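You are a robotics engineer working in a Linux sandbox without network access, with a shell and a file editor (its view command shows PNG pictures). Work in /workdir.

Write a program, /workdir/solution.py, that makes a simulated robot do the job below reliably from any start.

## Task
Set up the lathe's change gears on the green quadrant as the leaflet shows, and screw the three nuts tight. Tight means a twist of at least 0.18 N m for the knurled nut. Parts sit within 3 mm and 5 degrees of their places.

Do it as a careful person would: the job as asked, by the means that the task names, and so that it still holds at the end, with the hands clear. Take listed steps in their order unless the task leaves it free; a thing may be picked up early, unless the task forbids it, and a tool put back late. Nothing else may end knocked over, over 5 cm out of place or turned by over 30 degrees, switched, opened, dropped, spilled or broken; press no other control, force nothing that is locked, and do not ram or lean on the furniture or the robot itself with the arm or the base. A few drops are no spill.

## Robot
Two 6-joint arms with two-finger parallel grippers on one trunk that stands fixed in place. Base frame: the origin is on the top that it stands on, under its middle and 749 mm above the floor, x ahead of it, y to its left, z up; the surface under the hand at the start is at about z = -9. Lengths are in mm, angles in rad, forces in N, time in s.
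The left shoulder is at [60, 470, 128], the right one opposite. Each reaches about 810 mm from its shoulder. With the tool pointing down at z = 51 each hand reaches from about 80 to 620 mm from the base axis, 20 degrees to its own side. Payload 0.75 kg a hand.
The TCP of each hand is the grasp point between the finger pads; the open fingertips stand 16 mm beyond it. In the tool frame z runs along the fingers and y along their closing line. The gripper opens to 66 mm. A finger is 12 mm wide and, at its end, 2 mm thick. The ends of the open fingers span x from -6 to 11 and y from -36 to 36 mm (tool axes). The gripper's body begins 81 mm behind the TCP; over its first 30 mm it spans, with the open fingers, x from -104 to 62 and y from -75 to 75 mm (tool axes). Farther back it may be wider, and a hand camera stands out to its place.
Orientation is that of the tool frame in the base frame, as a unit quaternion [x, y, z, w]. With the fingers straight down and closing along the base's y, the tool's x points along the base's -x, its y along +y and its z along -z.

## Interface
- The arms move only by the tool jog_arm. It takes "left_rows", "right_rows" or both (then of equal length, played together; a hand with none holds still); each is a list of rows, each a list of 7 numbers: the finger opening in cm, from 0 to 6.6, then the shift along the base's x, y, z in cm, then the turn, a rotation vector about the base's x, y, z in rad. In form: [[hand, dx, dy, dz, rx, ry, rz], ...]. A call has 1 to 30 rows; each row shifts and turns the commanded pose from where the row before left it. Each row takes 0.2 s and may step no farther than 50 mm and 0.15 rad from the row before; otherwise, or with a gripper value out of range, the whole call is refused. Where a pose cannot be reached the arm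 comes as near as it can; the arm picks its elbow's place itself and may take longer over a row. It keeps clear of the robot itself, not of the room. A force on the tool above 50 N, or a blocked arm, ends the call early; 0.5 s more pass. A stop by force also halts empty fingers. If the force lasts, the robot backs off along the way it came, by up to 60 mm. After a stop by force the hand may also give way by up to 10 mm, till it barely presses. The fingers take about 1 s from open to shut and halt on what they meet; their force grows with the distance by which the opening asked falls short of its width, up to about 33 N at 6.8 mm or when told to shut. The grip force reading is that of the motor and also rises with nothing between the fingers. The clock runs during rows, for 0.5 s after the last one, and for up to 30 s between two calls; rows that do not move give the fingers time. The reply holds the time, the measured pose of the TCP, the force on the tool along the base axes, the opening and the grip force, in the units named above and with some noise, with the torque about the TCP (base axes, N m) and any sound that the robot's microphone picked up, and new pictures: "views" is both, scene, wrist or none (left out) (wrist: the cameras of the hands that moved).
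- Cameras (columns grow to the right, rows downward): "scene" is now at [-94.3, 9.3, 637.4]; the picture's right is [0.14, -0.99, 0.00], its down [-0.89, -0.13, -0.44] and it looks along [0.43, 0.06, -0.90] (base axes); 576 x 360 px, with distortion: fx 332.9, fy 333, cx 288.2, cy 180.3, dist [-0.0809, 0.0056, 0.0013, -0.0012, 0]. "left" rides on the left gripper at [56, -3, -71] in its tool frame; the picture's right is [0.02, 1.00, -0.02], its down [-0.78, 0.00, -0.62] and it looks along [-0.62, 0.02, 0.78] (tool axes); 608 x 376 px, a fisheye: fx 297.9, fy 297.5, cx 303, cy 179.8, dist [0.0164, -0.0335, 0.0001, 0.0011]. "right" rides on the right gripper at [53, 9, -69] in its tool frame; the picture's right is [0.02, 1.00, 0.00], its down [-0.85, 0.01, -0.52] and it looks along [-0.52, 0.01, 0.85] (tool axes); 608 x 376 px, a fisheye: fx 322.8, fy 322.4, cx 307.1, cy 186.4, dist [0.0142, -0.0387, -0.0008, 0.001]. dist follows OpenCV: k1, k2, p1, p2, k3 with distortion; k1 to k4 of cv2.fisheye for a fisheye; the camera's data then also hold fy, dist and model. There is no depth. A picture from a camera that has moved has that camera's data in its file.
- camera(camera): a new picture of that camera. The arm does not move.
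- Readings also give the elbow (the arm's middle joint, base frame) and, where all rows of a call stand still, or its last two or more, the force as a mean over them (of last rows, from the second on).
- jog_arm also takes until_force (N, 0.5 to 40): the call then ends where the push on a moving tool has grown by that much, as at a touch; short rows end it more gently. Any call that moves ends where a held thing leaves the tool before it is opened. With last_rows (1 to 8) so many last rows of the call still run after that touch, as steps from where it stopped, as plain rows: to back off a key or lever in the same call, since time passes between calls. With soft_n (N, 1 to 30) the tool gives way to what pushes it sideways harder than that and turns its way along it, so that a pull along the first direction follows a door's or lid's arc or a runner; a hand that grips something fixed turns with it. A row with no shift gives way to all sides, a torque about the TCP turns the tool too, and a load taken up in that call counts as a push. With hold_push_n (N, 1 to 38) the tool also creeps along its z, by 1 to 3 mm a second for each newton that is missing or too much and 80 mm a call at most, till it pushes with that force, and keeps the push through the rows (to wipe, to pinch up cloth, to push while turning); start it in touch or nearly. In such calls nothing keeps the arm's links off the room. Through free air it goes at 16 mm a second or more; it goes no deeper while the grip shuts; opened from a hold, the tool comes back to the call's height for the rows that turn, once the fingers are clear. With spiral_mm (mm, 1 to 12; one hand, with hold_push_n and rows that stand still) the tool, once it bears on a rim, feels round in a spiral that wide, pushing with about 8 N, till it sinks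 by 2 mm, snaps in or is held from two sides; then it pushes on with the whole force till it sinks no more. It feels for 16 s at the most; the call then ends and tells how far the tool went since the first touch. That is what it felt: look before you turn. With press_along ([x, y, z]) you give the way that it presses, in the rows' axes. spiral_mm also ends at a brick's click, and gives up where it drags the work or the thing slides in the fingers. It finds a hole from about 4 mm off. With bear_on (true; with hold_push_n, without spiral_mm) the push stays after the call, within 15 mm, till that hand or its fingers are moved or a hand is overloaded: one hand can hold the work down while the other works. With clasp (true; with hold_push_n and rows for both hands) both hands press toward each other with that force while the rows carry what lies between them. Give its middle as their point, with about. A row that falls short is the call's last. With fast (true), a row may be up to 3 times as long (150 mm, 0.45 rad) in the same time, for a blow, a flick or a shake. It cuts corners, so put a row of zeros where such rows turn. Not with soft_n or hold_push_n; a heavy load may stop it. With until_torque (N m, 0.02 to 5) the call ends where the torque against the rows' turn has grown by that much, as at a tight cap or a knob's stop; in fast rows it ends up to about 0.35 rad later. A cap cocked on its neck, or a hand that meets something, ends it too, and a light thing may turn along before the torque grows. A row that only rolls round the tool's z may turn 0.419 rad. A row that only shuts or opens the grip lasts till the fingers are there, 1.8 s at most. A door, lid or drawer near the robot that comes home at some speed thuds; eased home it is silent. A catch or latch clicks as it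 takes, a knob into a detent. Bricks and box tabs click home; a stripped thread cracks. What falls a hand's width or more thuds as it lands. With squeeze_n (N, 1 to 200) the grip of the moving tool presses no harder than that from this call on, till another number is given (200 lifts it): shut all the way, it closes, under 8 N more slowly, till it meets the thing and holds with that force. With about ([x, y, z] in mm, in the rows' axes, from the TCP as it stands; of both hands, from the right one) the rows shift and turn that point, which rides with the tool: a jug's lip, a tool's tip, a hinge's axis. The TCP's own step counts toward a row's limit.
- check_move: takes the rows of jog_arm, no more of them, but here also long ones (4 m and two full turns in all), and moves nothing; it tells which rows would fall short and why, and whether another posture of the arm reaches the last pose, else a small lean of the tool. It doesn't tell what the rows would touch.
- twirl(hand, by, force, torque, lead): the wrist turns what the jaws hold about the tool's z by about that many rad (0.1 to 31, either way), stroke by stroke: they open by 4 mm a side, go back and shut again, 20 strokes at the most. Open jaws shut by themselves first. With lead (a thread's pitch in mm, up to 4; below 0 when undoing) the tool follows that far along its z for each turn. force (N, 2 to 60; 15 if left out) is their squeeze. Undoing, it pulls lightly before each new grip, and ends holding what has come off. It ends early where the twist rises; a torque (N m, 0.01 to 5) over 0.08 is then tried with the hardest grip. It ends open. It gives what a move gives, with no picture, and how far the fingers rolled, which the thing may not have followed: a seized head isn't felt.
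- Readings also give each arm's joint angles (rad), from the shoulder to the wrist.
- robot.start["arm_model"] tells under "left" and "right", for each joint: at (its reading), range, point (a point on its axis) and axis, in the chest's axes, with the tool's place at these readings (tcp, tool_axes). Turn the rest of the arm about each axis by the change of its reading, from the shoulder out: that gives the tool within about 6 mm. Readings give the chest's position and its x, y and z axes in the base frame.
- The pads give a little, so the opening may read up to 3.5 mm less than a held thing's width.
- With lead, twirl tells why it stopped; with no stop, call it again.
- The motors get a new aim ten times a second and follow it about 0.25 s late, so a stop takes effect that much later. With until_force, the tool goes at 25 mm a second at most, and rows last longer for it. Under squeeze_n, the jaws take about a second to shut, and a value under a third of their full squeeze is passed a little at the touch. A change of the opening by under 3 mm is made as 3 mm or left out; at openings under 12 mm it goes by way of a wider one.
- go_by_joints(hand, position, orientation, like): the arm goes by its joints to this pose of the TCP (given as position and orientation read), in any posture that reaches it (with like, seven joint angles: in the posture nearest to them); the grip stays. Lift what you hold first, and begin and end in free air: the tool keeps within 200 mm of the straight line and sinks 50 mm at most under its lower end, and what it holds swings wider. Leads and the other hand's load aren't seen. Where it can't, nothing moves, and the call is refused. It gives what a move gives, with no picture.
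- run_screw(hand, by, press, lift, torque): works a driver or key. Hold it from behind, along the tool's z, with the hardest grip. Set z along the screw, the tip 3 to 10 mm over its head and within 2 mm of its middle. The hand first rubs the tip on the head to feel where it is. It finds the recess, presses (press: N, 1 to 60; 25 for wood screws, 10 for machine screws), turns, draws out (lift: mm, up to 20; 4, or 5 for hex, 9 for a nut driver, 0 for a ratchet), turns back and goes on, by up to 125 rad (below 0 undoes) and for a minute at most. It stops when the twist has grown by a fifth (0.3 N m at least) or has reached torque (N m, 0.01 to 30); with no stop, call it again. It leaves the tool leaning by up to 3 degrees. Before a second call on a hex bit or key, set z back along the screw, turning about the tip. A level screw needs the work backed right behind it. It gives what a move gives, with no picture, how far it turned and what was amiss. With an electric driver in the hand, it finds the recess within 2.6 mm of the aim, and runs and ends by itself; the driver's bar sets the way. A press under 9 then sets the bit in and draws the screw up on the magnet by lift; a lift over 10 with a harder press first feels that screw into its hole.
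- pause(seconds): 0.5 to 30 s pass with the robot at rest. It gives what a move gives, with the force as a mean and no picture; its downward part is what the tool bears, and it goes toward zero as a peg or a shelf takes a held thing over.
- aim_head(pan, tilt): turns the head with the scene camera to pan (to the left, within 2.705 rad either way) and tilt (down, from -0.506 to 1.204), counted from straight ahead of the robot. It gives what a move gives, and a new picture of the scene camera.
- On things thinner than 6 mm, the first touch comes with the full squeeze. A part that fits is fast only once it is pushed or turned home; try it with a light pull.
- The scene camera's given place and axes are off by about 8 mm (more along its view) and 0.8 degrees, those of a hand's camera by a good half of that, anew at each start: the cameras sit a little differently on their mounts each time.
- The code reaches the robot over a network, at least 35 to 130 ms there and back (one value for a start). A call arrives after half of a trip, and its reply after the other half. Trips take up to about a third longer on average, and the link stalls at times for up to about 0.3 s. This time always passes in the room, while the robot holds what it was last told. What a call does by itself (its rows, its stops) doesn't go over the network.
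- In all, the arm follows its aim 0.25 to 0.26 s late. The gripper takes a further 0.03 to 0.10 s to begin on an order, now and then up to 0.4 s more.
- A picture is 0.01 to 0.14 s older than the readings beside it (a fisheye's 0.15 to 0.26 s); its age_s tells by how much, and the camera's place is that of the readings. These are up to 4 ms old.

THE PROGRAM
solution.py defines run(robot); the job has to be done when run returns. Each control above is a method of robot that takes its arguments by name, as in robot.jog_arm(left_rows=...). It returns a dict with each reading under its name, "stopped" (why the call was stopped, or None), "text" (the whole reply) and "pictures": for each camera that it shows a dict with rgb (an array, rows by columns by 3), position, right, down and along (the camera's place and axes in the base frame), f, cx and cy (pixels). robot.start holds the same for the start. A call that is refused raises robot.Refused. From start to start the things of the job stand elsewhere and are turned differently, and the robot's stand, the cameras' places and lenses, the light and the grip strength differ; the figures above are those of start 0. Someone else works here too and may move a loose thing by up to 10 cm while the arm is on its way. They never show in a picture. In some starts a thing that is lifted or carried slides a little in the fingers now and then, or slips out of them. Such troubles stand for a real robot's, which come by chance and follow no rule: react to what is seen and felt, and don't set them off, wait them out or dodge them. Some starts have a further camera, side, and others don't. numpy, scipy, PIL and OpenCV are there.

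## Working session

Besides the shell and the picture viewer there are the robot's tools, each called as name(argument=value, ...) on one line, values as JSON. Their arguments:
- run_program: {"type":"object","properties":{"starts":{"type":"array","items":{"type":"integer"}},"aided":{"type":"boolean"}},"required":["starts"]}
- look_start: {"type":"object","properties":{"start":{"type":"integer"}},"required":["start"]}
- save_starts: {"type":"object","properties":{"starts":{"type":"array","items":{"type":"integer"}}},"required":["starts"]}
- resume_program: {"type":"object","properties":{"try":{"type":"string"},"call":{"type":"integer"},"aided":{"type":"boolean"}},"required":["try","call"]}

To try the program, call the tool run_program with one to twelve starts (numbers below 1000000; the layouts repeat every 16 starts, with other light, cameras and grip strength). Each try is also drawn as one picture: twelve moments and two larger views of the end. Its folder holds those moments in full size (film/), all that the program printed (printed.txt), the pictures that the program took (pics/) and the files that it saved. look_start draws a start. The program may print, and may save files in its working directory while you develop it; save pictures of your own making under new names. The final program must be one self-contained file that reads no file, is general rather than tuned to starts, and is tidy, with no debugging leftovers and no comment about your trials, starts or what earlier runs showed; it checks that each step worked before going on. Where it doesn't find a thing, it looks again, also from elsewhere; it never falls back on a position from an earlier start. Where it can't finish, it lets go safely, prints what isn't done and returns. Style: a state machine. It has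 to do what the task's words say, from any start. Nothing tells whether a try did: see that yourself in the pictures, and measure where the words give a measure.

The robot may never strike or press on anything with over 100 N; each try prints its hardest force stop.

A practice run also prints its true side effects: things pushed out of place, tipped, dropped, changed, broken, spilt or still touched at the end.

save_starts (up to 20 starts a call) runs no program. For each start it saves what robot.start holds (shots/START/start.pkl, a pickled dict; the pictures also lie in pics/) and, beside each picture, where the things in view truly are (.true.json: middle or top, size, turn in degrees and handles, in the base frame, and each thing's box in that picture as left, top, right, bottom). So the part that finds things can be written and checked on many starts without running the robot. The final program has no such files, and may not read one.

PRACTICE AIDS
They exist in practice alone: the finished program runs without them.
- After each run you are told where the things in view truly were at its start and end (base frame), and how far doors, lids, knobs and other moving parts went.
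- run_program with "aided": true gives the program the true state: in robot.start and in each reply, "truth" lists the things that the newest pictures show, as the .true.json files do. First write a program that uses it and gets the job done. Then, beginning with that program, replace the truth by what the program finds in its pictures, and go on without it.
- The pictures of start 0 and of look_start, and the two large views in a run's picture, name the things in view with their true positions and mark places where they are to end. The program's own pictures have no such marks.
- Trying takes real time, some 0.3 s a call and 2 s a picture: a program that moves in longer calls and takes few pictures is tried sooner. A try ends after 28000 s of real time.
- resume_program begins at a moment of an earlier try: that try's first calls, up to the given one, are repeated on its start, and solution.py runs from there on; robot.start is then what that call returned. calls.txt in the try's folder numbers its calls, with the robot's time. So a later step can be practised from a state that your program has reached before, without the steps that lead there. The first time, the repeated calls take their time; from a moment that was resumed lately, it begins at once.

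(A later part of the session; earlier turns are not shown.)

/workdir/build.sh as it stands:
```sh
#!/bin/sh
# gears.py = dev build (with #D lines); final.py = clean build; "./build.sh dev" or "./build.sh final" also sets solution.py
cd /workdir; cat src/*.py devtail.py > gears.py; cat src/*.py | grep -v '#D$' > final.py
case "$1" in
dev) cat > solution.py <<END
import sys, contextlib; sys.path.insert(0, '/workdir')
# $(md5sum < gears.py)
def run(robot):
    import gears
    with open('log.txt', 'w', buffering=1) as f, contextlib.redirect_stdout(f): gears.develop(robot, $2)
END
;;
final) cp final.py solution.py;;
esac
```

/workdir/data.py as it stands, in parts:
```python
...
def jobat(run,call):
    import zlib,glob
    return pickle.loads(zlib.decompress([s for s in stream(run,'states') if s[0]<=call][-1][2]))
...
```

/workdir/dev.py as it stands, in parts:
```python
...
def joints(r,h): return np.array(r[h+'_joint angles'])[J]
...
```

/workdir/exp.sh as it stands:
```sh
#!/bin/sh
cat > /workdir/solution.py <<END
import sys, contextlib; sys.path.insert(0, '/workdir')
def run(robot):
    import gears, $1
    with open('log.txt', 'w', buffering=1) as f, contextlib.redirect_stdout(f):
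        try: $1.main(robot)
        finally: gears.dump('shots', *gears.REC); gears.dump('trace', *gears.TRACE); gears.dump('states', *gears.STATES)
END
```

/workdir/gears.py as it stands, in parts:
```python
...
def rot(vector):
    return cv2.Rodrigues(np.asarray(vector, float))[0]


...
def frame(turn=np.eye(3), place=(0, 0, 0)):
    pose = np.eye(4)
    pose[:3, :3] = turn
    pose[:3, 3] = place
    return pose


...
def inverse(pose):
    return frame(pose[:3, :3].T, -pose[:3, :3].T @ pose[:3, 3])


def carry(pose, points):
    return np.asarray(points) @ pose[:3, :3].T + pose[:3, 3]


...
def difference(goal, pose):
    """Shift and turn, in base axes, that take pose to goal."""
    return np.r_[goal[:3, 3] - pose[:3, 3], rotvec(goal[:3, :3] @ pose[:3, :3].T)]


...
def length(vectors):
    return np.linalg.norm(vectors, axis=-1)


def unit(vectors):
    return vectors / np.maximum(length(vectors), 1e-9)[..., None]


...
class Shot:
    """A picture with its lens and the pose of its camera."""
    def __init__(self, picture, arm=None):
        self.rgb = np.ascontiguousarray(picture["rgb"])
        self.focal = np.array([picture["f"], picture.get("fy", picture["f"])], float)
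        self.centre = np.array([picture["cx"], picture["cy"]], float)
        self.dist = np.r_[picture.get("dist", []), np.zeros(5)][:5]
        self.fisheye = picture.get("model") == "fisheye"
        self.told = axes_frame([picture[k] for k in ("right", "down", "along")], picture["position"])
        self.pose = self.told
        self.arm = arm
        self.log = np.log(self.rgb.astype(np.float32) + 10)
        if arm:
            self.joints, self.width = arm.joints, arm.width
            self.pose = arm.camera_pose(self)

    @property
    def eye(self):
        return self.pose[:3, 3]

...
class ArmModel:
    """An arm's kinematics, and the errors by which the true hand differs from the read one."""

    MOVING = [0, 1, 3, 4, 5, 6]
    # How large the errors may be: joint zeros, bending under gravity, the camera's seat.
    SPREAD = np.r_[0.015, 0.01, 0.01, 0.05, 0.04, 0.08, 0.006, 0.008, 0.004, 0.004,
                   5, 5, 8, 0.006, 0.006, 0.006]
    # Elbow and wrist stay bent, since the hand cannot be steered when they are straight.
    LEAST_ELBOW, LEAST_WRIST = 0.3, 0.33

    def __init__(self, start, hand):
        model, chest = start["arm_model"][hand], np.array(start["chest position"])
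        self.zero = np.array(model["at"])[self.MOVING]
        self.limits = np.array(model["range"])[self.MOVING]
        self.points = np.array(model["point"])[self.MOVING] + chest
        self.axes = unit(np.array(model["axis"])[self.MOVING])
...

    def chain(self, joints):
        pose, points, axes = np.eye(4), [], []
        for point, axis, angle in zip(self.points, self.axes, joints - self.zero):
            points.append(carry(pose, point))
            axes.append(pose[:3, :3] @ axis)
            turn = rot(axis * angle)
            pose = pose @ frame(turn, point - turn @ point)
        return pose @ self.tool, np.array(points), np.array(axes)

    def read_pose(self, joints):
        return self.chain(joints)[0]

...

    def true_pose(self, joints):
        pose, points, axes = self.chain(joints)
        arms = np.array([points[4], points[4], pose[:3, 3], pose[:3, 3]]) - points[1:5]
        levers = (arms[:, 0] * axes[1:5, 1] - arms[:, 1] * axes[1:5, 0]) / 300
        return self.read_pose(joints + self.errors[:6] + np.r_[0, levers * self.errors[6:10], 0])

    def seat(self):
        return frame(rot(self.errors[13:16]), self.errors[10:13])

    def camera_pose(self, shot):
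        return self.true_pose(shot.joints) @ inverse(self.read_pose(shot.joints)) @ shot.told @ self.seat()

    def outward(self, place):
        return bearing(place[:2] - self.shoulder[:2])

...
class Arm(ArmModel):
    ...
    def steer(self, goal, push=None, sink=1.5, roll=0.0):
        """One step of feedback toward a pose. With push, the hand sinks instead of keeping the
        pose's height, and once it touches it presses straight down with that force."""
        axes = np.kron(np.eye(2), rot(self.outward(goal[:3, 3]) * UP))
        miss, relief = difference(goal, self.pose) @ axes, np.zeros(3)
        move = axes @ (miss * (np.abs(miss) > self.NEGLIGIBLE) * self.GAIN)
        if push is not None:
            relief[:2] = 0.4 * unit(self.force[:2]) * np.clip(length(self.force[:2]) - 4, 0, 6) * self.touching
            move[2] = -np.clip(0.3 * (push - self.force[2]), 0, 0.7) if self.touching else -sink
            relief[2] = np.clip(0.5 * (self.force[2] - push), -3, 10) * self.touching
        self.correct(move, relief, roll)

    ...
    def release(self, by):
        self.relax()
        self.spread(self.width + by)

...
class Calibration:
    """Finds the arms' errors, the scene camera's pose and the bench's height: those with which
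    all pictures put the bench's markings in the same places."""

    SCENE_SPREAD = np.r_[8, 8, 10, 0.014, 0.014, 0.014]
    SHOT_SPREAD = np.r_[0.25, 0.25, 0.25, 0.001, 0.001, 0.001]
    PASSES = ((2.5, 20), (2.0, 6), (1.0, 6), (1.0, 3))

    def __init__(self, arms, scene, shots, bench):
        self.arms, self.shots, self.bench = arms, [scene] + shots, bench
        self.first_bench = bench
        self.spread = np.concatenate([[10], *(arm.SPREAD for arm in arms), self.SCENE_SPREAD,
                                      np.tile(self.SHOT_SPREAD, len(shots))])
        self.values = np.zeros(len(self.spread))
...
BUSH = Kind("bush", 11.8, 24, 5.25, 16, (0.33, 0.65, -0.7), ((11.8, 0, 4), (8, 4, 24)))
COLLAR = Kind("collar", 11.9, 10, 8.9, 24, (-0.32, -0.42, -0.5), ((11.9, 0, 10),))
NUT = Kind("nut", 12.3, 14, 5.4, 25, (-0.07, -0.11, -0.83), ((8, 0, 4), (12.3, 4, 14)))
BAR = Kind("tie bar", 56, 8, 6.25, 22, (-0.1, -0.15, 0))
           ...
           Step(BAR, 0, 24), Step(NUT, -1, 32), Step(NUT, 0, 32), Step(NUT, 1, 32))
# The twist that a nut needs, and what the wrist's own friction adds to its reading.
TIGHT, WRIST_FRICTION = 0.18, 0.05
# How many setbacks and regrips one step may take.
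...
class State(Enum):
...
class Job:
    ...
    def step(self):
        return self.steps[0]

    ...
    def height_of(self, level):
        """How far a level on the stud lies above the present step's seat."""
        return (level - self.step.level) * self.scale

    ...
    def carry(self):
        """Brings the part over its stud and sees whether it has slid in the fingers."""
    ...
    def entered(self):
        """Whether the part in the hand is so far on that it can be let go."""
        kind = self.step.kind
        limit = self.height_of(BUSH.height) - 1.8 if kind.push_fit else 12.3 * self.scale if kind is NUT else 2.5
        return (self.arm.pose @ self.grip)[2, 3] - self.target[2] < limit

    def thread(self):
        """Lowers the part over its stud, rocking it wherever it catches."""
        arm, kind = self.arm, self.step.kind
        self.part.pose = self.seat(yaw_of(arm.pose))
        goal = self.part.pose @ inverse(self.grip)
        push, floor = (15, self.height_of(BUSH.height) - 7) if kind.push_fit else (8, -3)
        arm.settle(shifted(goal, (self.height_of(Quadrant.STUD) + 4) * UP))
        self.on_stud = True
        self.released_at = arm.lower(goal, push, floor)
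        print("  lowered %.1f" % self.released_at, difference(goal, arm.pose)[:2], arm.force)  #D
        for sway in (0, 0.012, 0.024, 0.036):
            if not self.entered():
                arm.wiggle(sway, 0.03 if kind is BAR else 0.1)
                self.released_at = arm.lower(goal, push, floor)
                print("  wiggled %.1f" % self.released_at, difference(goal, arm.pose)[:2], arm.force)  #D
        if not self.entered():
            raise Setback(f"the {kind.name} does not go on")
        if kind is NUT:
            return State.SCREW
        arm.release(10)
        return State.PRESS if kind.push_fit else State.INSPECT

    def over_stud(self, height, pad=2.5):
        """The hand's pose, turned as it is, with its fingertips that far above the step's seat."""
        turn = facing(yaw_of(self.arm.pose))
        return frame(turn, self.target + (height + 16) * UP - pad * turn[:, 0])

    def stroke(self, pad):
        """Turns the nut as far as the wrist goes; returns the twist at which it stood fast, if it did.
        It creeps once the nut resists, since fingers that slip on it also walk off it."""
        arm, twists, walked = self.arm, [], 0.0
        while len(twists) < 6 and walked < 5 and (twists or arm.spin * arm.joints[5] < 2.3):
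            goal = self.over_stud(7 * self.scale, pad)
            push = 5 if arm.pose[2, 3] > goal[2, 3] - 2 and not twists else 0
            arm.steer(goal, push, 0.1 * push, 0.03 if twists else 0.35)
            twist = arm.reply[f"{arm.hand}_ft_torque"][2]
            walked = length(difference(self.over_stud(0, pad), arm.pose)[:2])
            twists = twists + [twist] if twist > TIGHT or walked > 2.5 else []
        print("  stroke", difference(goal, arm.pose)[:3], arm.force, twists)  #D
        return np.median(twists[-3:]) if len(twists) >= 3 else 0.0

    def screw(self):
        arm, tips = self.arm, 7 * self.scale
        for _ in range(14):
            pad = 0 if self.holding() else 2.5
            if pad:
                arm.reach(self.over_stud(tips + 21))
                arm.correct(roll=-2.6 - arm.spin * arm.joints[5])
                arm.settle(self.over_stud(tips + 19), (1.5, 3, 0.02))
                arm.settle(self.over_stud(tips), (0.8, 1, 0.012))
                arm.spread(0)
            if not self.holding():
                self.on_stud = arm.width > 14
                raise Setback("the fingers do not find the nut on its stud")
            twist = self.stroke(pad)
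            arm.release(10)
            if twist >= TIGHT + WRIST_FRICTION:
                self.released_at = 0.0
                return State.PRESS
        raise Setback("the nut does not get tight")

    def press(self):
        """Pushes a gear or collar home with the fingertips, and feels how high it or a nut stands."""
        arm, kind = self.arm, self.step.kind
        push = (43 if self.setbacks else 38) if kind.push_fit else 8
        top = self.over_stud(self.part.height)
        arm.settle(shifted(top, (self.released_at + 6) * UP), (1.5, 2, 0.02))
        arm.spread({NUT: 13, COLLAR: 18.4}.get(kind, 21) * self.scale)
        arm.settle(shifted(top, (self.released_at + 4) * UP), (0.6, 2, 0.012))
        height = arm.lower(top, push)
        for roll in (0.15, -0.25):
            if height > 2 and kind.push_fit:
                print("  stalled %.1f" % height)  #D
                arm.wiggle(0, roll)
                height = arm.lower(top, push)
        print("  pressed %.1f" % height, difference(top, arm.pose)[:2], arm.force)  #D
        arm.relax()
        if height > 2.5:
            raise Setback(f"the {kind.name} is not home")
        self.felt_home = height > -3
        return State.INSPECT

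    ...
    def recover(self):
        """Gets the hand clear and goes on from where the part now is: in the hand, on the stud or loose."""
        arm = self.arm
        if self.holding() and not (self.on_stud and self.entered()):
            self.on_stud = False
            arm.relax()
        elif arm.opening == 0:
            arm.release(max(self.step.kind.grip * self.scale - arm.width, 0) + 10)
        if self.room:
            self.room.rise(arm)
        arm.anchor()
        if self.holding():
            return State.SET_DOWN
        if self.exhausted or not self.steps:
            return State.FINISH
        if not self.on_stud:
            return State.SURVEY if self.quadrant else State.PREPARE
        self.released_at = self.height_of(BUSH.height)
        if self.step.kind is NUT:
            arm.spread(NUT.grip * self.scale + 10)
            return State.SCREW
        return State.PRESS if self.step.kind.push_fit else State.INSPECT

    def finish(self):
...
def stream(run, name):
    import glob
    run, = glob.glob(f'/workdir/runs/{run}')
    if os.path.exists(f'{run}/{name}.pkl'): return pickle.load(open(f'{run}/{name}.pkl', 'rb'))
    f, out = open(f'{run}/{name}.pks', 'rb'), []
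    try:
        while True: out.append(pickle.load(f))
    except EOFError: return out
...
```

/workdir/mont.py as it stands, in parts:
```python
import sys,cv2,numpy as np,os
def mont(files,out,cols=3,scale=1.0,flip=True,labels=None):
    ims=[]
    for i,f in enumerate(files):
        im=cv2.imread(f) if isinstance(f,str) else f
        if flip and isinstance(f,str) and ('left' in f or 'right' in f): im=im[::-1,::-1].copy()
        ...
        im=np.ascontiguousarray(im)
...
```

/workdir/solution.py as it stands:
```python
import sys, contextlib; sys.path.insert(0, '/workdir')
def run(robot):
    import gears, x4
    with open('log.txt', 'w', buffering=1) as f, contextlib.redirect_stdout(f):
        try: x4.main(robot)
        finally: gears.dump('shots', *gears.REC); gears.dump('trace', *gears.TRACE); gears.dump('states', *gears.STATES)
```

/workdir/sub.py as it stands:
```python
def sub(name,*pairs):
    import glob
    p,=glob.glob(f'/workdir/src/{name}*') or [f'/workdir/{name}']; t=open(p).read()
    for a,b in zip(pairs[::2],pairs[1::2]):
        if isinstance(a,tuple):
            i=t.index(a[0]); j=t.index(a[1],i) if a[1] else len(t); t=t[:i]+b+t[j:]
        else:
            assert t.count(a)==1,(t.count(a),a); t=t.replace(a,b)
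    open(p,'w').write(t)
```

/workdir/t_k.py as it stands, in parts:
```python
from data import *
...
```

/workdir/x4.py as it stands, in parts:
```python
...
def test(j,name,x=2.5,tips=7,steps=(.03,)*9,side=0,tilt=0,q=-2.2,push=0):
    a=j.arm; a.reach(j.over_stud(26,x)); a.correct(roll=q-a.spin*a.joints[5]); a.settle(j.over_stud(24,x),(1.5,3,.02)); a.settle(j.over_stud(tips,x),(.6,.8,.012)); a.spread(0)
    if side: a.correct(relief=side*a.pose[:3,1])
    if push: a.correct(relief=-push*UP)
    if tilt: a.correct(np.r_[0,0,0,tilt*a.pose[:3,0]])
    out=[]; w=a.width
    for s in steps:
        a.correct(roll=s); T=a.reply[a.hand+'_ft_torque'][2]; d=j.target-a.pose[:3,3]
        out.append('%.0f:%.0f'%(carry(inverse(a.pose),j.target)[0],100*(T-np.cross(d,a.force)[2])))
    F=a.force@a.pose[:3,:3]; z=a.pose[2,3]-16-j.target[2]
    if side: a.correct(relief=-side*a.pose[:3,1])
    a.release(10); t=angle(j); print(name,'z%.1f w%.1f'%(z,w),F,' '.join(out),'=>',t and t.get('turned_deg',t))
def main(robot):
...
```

resume_program(try="035_start4", call=1316, aided=true)

```text
start 4: the program crashed; ended at 1943 s after 1 calls; force stops 0; side effects: the hand isn't clear of cg spacer; picture: runs/036_start4/film.png
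truly, at the start (base frame, mm): steel change gear middle [51.0, -264.0, 4.0], turned 158.0 degrees; iron change gear middle [76.0, 255.0, 4.0], turned 16.0 degrees; brass change gear middle [292.0, -16.0, 4.0], turned 148.0 degrees; fibre change gear middle [321.0, -157.0, 4.0], turned -149.0 degrees; gear bush middle [237.0, 165.0, 11.0], turned -133.0 degrees; gear bush middle [180.0, 264.0, 11.0], turned -85.0 degrees; gear bush middle [315.0, 95.0, 11.0], turned -68.0 degrees; spacer collar middle [232.0, -288.0, 4.0], turned -130.0 degrees; spacer collar middle [80.0, -95.0, 4.0], turned 160.0 degrees; tie bar middle [77.0, 68.0, 3.0], turned -89.0 degrees; knurled nut middle [316.0, 24.0, 6.0], turned 24.0 degrees; knurled nut middle [176.0, -174.0, 6.0], turned -128.0 degrees; knurled nut middle [163.0, 325.0, 6.0], turned 81.0 degrees; leaflet middle [529.0, -113.0, 134.0], turned -89.0 degrees; nylon change gear middle [347.0, 274.0, 4.0], turned -138.0 degrees
truly, at the end (base frame, mm): steel change gear middle [202.0, -5.0, 37.0], turned 110.0 degrees; iron change gear middle [204.0, -45.0, 37.0], turned -2.0 degrees; brass change gear middle [204.0, -46.0, 47.0], turned 48.0 degrees; fibre change gear middle [206.0, -87.0, 47.0], turned -82.0 degrees; gear bush middle [203.0, -4.0, 41.0], turned -177.0 degrees; gear bush middle [206.0, -87.0, 41.0], turned -82.0 degrees; gear bush middle [204.0, -46.0, 41.0], turned -112.0 degrees; spacer collar middle [206.0, -87.0, 37.0], turned -71.0 degrees; spacer collar middle [203.0, -5.0, 47.0], turned -108.0 degrees; tie bar middle [204.0, -45.0, 57.0], turned -87.0 degrees; knurled nut middle [316.0, 24.0, 6.0], turned 24.0 degrees; knurled nut middle [203.0, -4.0, 68.0], turned -35.0 degrees; knurled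 nut middle [163.0, 325.0, 6.0], turned 81.0 degrees; nylon change gear middle [347.0, 274.0, 4.0], turned -138.0 degrees; leaflet middle [529.0, -113.0, 134.0], turned -89.0 degrees; tool box middle [534.0, 502.0, 22.0], turned -152.0 degrees
Traceback (most recent call last):
  File "solution.py", line 5, in run
    try: x4.main(robot)
         ~~~~~~~^^^^^^^
  File "/workdir/x4.py", line 19, in main
    print(angle(j))
          ~~~~~^^^
  File "/workdir/x4.py", line 4, in angle
    return min(c,key=key) if c else None
           ~~~^^^^^^^^^^^
  File "/workdir/x4.py", line 3, in <lambda>
    a=j.arm; a.look(); c=[t for t in a.reply['truth'] if 'nut' in t['name']]; key=lambda t:length(np.array(t.get('middle',t.get('top')))[:2]-j.target[:2])
                                                                                                  ~~~~~~~~~~~~~~~~~~~~~~~~~~~~~~~~~~~~~~^^^^
IndexError: too many indices for array: array is 0-dimensional, but 1 were indexed
```

```bash
cd /workdir; cat runs/036*/log.txt | sed -E "s/\{'name.*'(turn[a-z_ ]*)': ([-0-9.]+).*/\2/" | cut -c1-250; head -1 runs/036*/log.txt
```

```text
(no output)
```

```bash
cd /workdir; sed -i "s/t.get('middle',t.get('top'))/t['centre']/; s/t.get('turned_deg',t)/t['yaw']/" x4.py; sed -i "s/finally: .*/finally: pass/" exp.sh; ./exp.sh x4
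```

```text
(no output)
```

resume_program(try="035_start4", call=1316, aided=true)

```text
start 4: the program ran to its end; ended at 2480 s after 461 calls; force stops 0; side effects: the hand isn't clear of cg bar; picture: runs/037_start4/film.png
truly, at the start (base frame, mm): steel change gear middle [51.0, -264.0, 4.0], turned 158.0 degrees; iron change gear middle [76.0, 255.0, 4.0], turned 16.0 degrees; brass change gear middle [292.0, -16.0, 4.0], turned 148.0 degrees; fibre change gear middle [321.0, -157.0, 4.0], turned -149.0 degrees; gear bush middle [237.0, 165.0, 11.0], turned -133.0 degrees; gear bush middle [180.0, 264.0, 11.0], turned -85.0 degrees; gear bush middle [315.0, 95.0, 11.0], turned -68.0 degrees; spacer collar middle [232.0, -288.0, 4.0], turned -130.0 degrees; spacer collar middle [80.0, -95.0, 4.0], turned 160.0 degrees; tie bar middle [77.0, 68.0, 3.0], turned -89.0 degrees; knurled nut middle [316.0, 24.0, 6.0], turned 24.0 degrees; knurled nut middle [176.0, -174.0, 6.0], turned -128.0 degrees; knurled nut middle [163.0, 325.0, 6.0], turned 81.0 degrees; leaflet middle [529.0, -113.0, 134.0], turned -89.0 degrees; nylon change gear middle [347.0, 274.0, 4.0], turned -138.0 degrees
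truly, at the end (base frame, mm): steel change gear middle [203.0, -5.0, 37.0], turned 110.0 degrees; iron change gear middle [204.0, -45.0, 37.0], turned -3.0 degrees; brass change gear middle [204.0, -46.0, 47.0], turned 48.0 degrees; fibre change gear middle [206.0, -87.0, 47.0], turned -82.0 degrees; gear bush middle [203.0, -4.0, 40.0], turned -177.0 degrees; spacer collar middle [203.0, -5.0, 47.0], turned -108.0 degrees; tie bar middle [204.0, -46.0, 57.0], turned -88.0 degrees; knurled nut middle [316.0, 24.0, 6.0], turned 24.0 degrees; knurled nut middle [203.0, -4.0, 67.0], turned -114.0 degrees; knurled nut middle [163.0, 325.0, 6.0], turned 81.0 degrees; nylon change gear middle [347.0, 274.0, 4.0], turned -138.0 degrees; leaflet middle [529.0, -113.0, 134.0], turned -89.0 degrees; tool box middle [534.0, 502.0, 22.0], turned -152.0 degrees
```

```bash
cd /workdir; cat runs/037*/log.txt | cut -c1-250
```

```text
{'name': 'knurled nut', 'centre': [203.0, -4.0, 68.0], 'size': [25.0, 25.0, 14.0], 'yaw': -35.0, 'tilt': 0, 'foot_top_z': [61.0, 74.0]}
seat z6.6 w23.1 [ -5.8 -12.    0.2] 3:-2455 3:-2483 3:-2611 3:-3447 4:-3373 4:-3622 4:-4098 4:-4338 4:-3982 4:-4182 => -91.0
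seat z6.4 w23.3 [ 1.5 -4.2 -0.4] 2:-696 2:-995 2:-1124 3:-1174 3:-749 4:-1248 4:-1783 5:-1968 => -98.0
x2.5 z6.9 w23.3 [ 1.  -4.   0.3] 2:-248 2:-471 2:-371 2:-378 2:-263 2:-484 1:-328 1:-273 1:-476 => -104.0
x2.5 z8.1 w23.1 [ 1.6 -5.9 -0.1] 3:-1430 3:-1846 3:-1484 4:-2045 4:-1419 4:-2315 5:-3208 5:-3094 6:-3373 => -106.0
x-1 z7.9 w23.1 [ 4.5 -4.8 -0.7] -1:262 -1:65 -1:126 -1:47 -1:124 -2:275 -2:309 -2:652 -3:972 => -107.0
x4.5 z7.2 w22.9 [ 0.9 -7.6 -0. ] 6:-3107 6:-3390 6:-1693 7:-2656 7:-3502 7:-3026 8:-3559 8:-3168 8:-6185 => -109.0
x6.5 z7.0 w22.9 [ 1.2 -2.9  2.7] 7:-545 7:-70 6:-650 7:-1161 7:580 7:-2290 8:-2304 8:-2173 8:-2506 => -109.0
x8.5 z7.5 w22.9 [ 0.1 -0.9  0.6] 10:5031 10:2181 10:1627 10:2182 10:1617 11:1316 11:1269 11:1657 11:-1014 => -109.0
x10 the right arm was stopped: stopped in row 1 (right hand): the held thing left the tool; the commanded pose is now the measured one
shallow z11.1 w22.9 [-0.9 -3.7  0.7] 6:-556 6:-427 6:-516 6:-348 7:-361 7:-2488 8:-2739 8:-2823 8:-2889 => -110.0
deep z2.3 w22.9 [ 0.5 -7.8 -0. ] 5:-2348 6:-2427 6:-2800 6:-2935 7:-2953 7:-3790 8:-4809 8:-3651 8:-6044 => -111.0
q+1 z6.1 w23.1 [-1.5 -7.1 -0.9] 5:-2245 6:-1750 5:-3159 6:-3295 6:-3127 6:-1762 7:-3518 7:-4460 7:-4943 => -111.0
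tilt+ z7.5 w23.1 [ 0.5 -4.2  1.1] 4:-615 4:-998 5:-1491 4:-1279 5:-1301 4:-1209 4:-581 5:-1651 4:-1660 => -112.0
side+ z7.1 w23.1 [ -8.4 -26.4   0.3] 6:-15388 6:-16483 7:-16528 7:-18580 7:-18835 7:-19872 8:-20947 8:-23088 8:-21996 => -112.0
side- z8.0 w23.1 [10.4 20.8 -0.6] 2:5086 2:4390 2:4440 1:3233 1:2715 1:2616 2:2502 2:2660 2:2419 => -113.0
fast z7.1 w23.1 [ 0.2 -4.8 -1. ] 9:-4399 => -113.0
fast z6.4 w23.1 [-0.5  0.9 -0.5] 4:442 => -113.0
fast z6.4 w23.1 [ 0.9 -5.8 -0.3] 8:-4643 => -113.0
x2.5 z8.7 w22.9 [-1.4  2.   0.1] 2:450 2:544 2:841 2:262 2:144 2:456 2:384 2:415 2:535 => -114.0
```

```bash
cd /workdir; export OMP_NUM_THREADS=1 OPENBLAS_NUM_THREADS=1; sed -i 's/np.cross(d,a.force)\[2\]/np.cross(d,a.force)[2]\/1e3/' x4.py; python3 - <<'E'
from data import *
j=jobat('035_start4',1316); prev=None
names=[l.split()[0]+' '+l.split()[-1] for l in open('runs/037_start4/log.txt')][1:]
for n,tag,h,t,P,F,T,w,aim,q in stream('037_start4','trace'):
    if w<26:
        if prev is None or n!=prev[0]+1: print('\n%-15s'%names.pop(0),end=''); e0=aim[5]-q[5]
        else: print(' %.0f/%.0f'%(100*(T[2]-np.cross(j.target-P[:3,3],F)[2]/1e3),1e3*(aim[5]-q[5]-e0)),end='')
        prev=n,q
E
```

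```text
seat -91.0      5/4 4/6 3/5 5/3 6/6 8/8 8/3 5/4 13/3 5/3
seat -98.0      11/7 17/7 18/8 17/10 13/6 8/6 11/8 13/11
x2.5 -104.0     27/15 29/10 30/17 31/17 28/18 26/9 23/15 20/13 16/5
x2.5 -106.0     21/14 25/11 27/15 25/17 31/14 26/12 23/6 18/9 21/1
x-1 -107.0      16/13 18/16 27/12 33/16 34/15 31/13 31/12 29/9 26/9
x4.5 -109.0     12/11 17/10 22/14 26/18 27/21 25/25 35/20 29/17 28/19
x6.5 -109.0     14/11 10/15 16/12 18/14 22/12 25/11 23/13 28/11 23/12
x8.5 -109.0     24/9 22/6 26/8 23/12 21/6 26/8 14/10 2/1 3/-0
x10 one         14/15 10/17 16/17 2/38
shallow -110.0  14/13 9/15 12/12 22/16 25/20 26/13 27/20 30/15 28/19
deep -111.0     18/9 13/6 16/6 18/10 22/12 27/16 30/14 31/9 24/13
q+1 -111.0      21/15 24/12 20/14 24/9 18/18 24/13 25/17 23/10 19/12
tilt+ -112.0    2/-5 12/5 14/9 16/2 21/8 23/11 26/8 27/17 27/16 27/13
side+ -112.0    8/-0 11/9 14/12 14/7 12/14 22/12 23/13 25/17 28/12 35/19 15/5
side- -113.0    -7/0 10/2 9/6 4/2 15/6 17/8 21/9 23/7 29/6 26/6 11/3
fast -113.0     26/15
fast -113.0     28/18
fast -113.0     23/10
x2.5 -114.0     20/13 23/14 15/12 12/13 22/11 27/10 29/10 29/14 33/13
```

```bash
cd /workdir; export OMP_NUM_THREADS=1 OPENBLAS_NUM_THREADS=1
python3 - <<'E'
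from sub import sub
sub('c_', ('    # How large the errors','    # Elbow and wrist'), '''    # How large the errors may be: joint zeros, then shifts and turns of the foot, the links and the camera.
    SPREAD = np.r_[0.02, 0.008, 0.006, 0.05, 0.04, 0.06, np.repeat([3, 0.005, *(0.5, 0.0015) * 5], 3),
                   4, 4, 6, 0.005, 0.006, 0.003]
''',
('    def chain(self','        return pose @ self.tool'), '''    def chain(self, joints, flaws=np.zeros((6, 6))):
        pose, points, axes = np.eye(4), [], []
        for point, axis, angle, flaw in zip(self.points, self.axes, joints - self.zero, flaws):
            points.append(carry(pose, point))
            axes.append(pose[:3, :3] @ axis)
            turn = rot(flaw[3:]) @ rot(axis * angle)
            pose = pose @ frame(turn, point + flaw[:3] - turn @ point)
''',
('    def true_pose(self','    def outward'), '''    def true_pose(self, joints):
        return self.chain(joints + self.errors[:6], self.errors[6:-6].reshape(6, 6))[0]

    def seat(self):
        return frame(rot(self.errors[-3:]), self.errors[-6:-3])

    def camera_pose(self, shot):
        return self.true_pose(shot.joints) @ shot.mount @ self.seat()

''')
sub('b_', """            self.joints, self.width = arm.joints, arm.width
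""","""            self.joints, self.width = arm.joints, arm.width
            self.mount = inverse(arm.read_pose(arm.joints)) @ self.told
""")
sub('e_', "np.r_[0.25, 0.25, 0.25, 0.001, 0.001, 0.001]","np.repeat([0.15, 0.0005], 3)")
sub('d_', """            relief[:2] = 0.4 * unit(self.force[:2]) * np.clip(length(self.force[:2]) - 4, 0, 6) * self.touching
""","""            if self.touching or roll:
                relief[:2] = 0.4 * unit(self.force[:2]) * np.clip(length(self.force[:2]) - 4, 0, 12 if roll else 6)
""")
sub('k_', ('    def stroke(self','    def screw(self'), '''    def stroke(self, pad):
        """Turns the nut as far as the wrist goes; returns the greatest twist that it withstood.
        It creeps once the nut resists, since fingers that slip on it also walk off it."""
        arm, twists, walked, withstood = self.arm, [], 0.0, 0.0
        while withstood < 0.32 and len(twists) < 13 and walked < 5 and arm.spin * arm.joints[5] < (2.8 if twists else 2.3):
            goal = self.over_stud(7 * self.scale, pad)
            push = 5 if arm.pose[2, 3] > goal[2, 3] - 2 and not twists else 0
            arm.steer(goal, push, 0.1 * push, 0.045 if twists else 0.35)
            twist = arm.reply[f"{arm.hand}_ft_torque"][2] - np.cross(self.target - arm.pose[:3, 3], arm.force)[2] / 1000
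            walked = length(difference(goal, arm.pose)[:2] if False else difference(self.over_stud(0, pad), arm.pose)[:2])
            if twists or twist > TIGHT or walked > 3:
                twists.append(twist)
            if len(twists) >= 3:
                withstood = max(withstood, np.mean(twists[-3:]))
        print("  stroke", difference(goal, arm.pose)[:3], arm.force, "%.2f" % withstood, np.int32(100 * np.array(twists)))  #D
        return withstood

'''.replace("difference(goal, arm.pose)[:2] if False else ",""),
"for _ in range(14):\n            pad","for _ in range(20):\n            pad",
"TIGHT, WRIST_FRICTION = 0.18, 0.05","TIGHT, WRIST_FRICTION = 0.18, 0.07",
"what the wrist's own friction adds to its reading","what the wrist's own friction may add to its reading",
"""        kind = self.step.kind
        limit = self.height_of(BUSH.height) - 1.8 if kind.push_fit else 12.3 * self.scale if kind is NUT else 2.5
""","""        kind = self.step.kind
        limit = self.height_of(BUSH.height) - 1.8 if kind.push_fit else 12.3 * self.scale if kind is NUT else 4
""",
"""        arm.release(10)
        return State.PRESS if kind.push_fit else State.INSPECT
""","""        arm.release(10)
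        return State.INSPECT if kind is BUSH else State.PRESS
""",
"        return State.PRESS if self.step.kind.push_fit else State.INSPECT\n","        return State.INSPECT if self.step.kind is BUSH else State.PRESS\n",
'"""Pushes a gear or collar home with the fingertips, and feels how high it or a nut stands."""','"""Pushes the part home with the fingertips, and feels how high it then stands."""',
"{NUT: 13, COLLAR: 18.4}","{NUT: 13, BAR: 14, COLLAR: 18.4}",
"if height > 2 and kind.push_fit","if height > 2.2 and kind.push_fit",
"if height > 2.5:\n            raise","if height > min(2.5 + 0.5 * self.setbacks, 4):\n            raise")
open('devtail.py','a').write('''
_tp, _seat = ArmModel.true_pose, ArmModel.seat
def _old(self, joints):
    if len(self.errors) > 16: return _tp(self, joints)
    pose, points, axes = self.chain(joints)
    arms = np.array([points[4], points[4], pose[:3, 3], pose[:3, 3]]) - points[1:5]
    levers = (arms[:, 0] * axes[1:5, 1] - arms[:, 1] * axes[1:5, 0]) / 300
    return self.read_pose(joints + self.errors[:6] + np.r_[0, levers * self.errors[6:10], 0])
ArmModel.true_pose = _old
Shot.mount = cached_property(lambda s: inverse(s.arm.read_pose(s.joints)) @ s.told); Shot.mount.__set_name__(Shot, 'mount')
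''')
E
./build.sh; time python3 t_k.py 035_start4 035_start5 035_start9 035_start11 035_start15 028_start12 028_start7 028_start8 028_start14; grep -h -A6 "tie bar on" runs/03[45]*/log.txt | grep -E "lowered|wiggled"
```

```text
035_start4 1978 prior 23 6 8 [-0.4  -1.25 -0.7 ] [ 0.08  0.03  0.11 -0.11] [-0.08  0.08 -0.34  0.24]
035_start5 1484 prior 9 2 7 [-0.35 -1.09  0.51] [ 0.06 -0.03 -0.11 -0.05] [-0.05  0.29 -0.46  0.52]
035_start9 1528 prior 14 1 5 [ 3.1   0.01 -0.51] [ 0.14 -0.02  0.06 -0.03] [-0.1   0.01 -0.1   0.11]
035_start11 1553 prior 22 6 10 [nan nan nan] [ 0.1  -0.02 -0.02 -0.02] [-0.09  0.01 -0.05  0.1 ]
035_start15 1758 prior 36 7 15 [ 6.05  5.58 -1.4 ] [ 0.07  0.08  0.16 -0.15] [-0.24 -0.16  0.24 -0.06]
028_start12 1778 prior 13 3 6 [nan nan nan] [ 0.11  0.05  0.06 -0.09] [-0.09 -0.03  0.04 -0.  ]
028_start7 1355 prior 21 10 8 [nan nan nan] [ 0.15 -0.04 -0.02  0.03] [-0.07  0.1  -0.27  0.17]
028_start8 1634 prior 13 3 8 [nan nan nan] [ 0.12  0.02  0.07 -0.04] [-0.15 -0.05  0.05 -0.04]
028_start14 2036 prior 6 1 8 [nan nan nan] [ 0.11  0.02  0.13 -0.07] [-0.08  0.02 -0.17  0.13]
946 thread   lowered 0.8 [-0.1 -0.1] [-0.2 -1.   9.7]
1057 thread   lowered 0.8 [ 0.4 -0.2] [-1.2 -2.9  6.5]
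848 thread   lowered -0.2 [ 0.3 -0.6] [0.6 3.2 9.6]
1068 thread   lowered 4.4 [-0.9  0.5] [ 3.2 -4.3  7.1]
  wiggled -0.3 [-0.5 -0.6] [ 1.7 -0.8  8.5]
973 thread   lowered 0.2 [0.5 0.5] [0.5 1.5 9.6]
968 thread   lowered 0.6 [ 0.2 -0.1] [-1.9 -4.3 13.9]
862 thread   lowered 4.6 [-0.5 -0.9] [1.6 4.1 6.4]
  wiggled -0.4 [-0.8 -0.2] [1.6 5.5 8.3]
975 thread   lowered 0.8 [ 0.3 -0.5] [-0.4  3.4 10.3]
1034 thread   lowered -0.0 [-0.3  0.3] [ 0.5 -1.3  7.9]
1043 thread   lowered 1.0 [-0.5  0.3] [ 0.4 -2.2  8.2]
real	3m15.622s
user	3m6.331s
sys	0m4.459s
```

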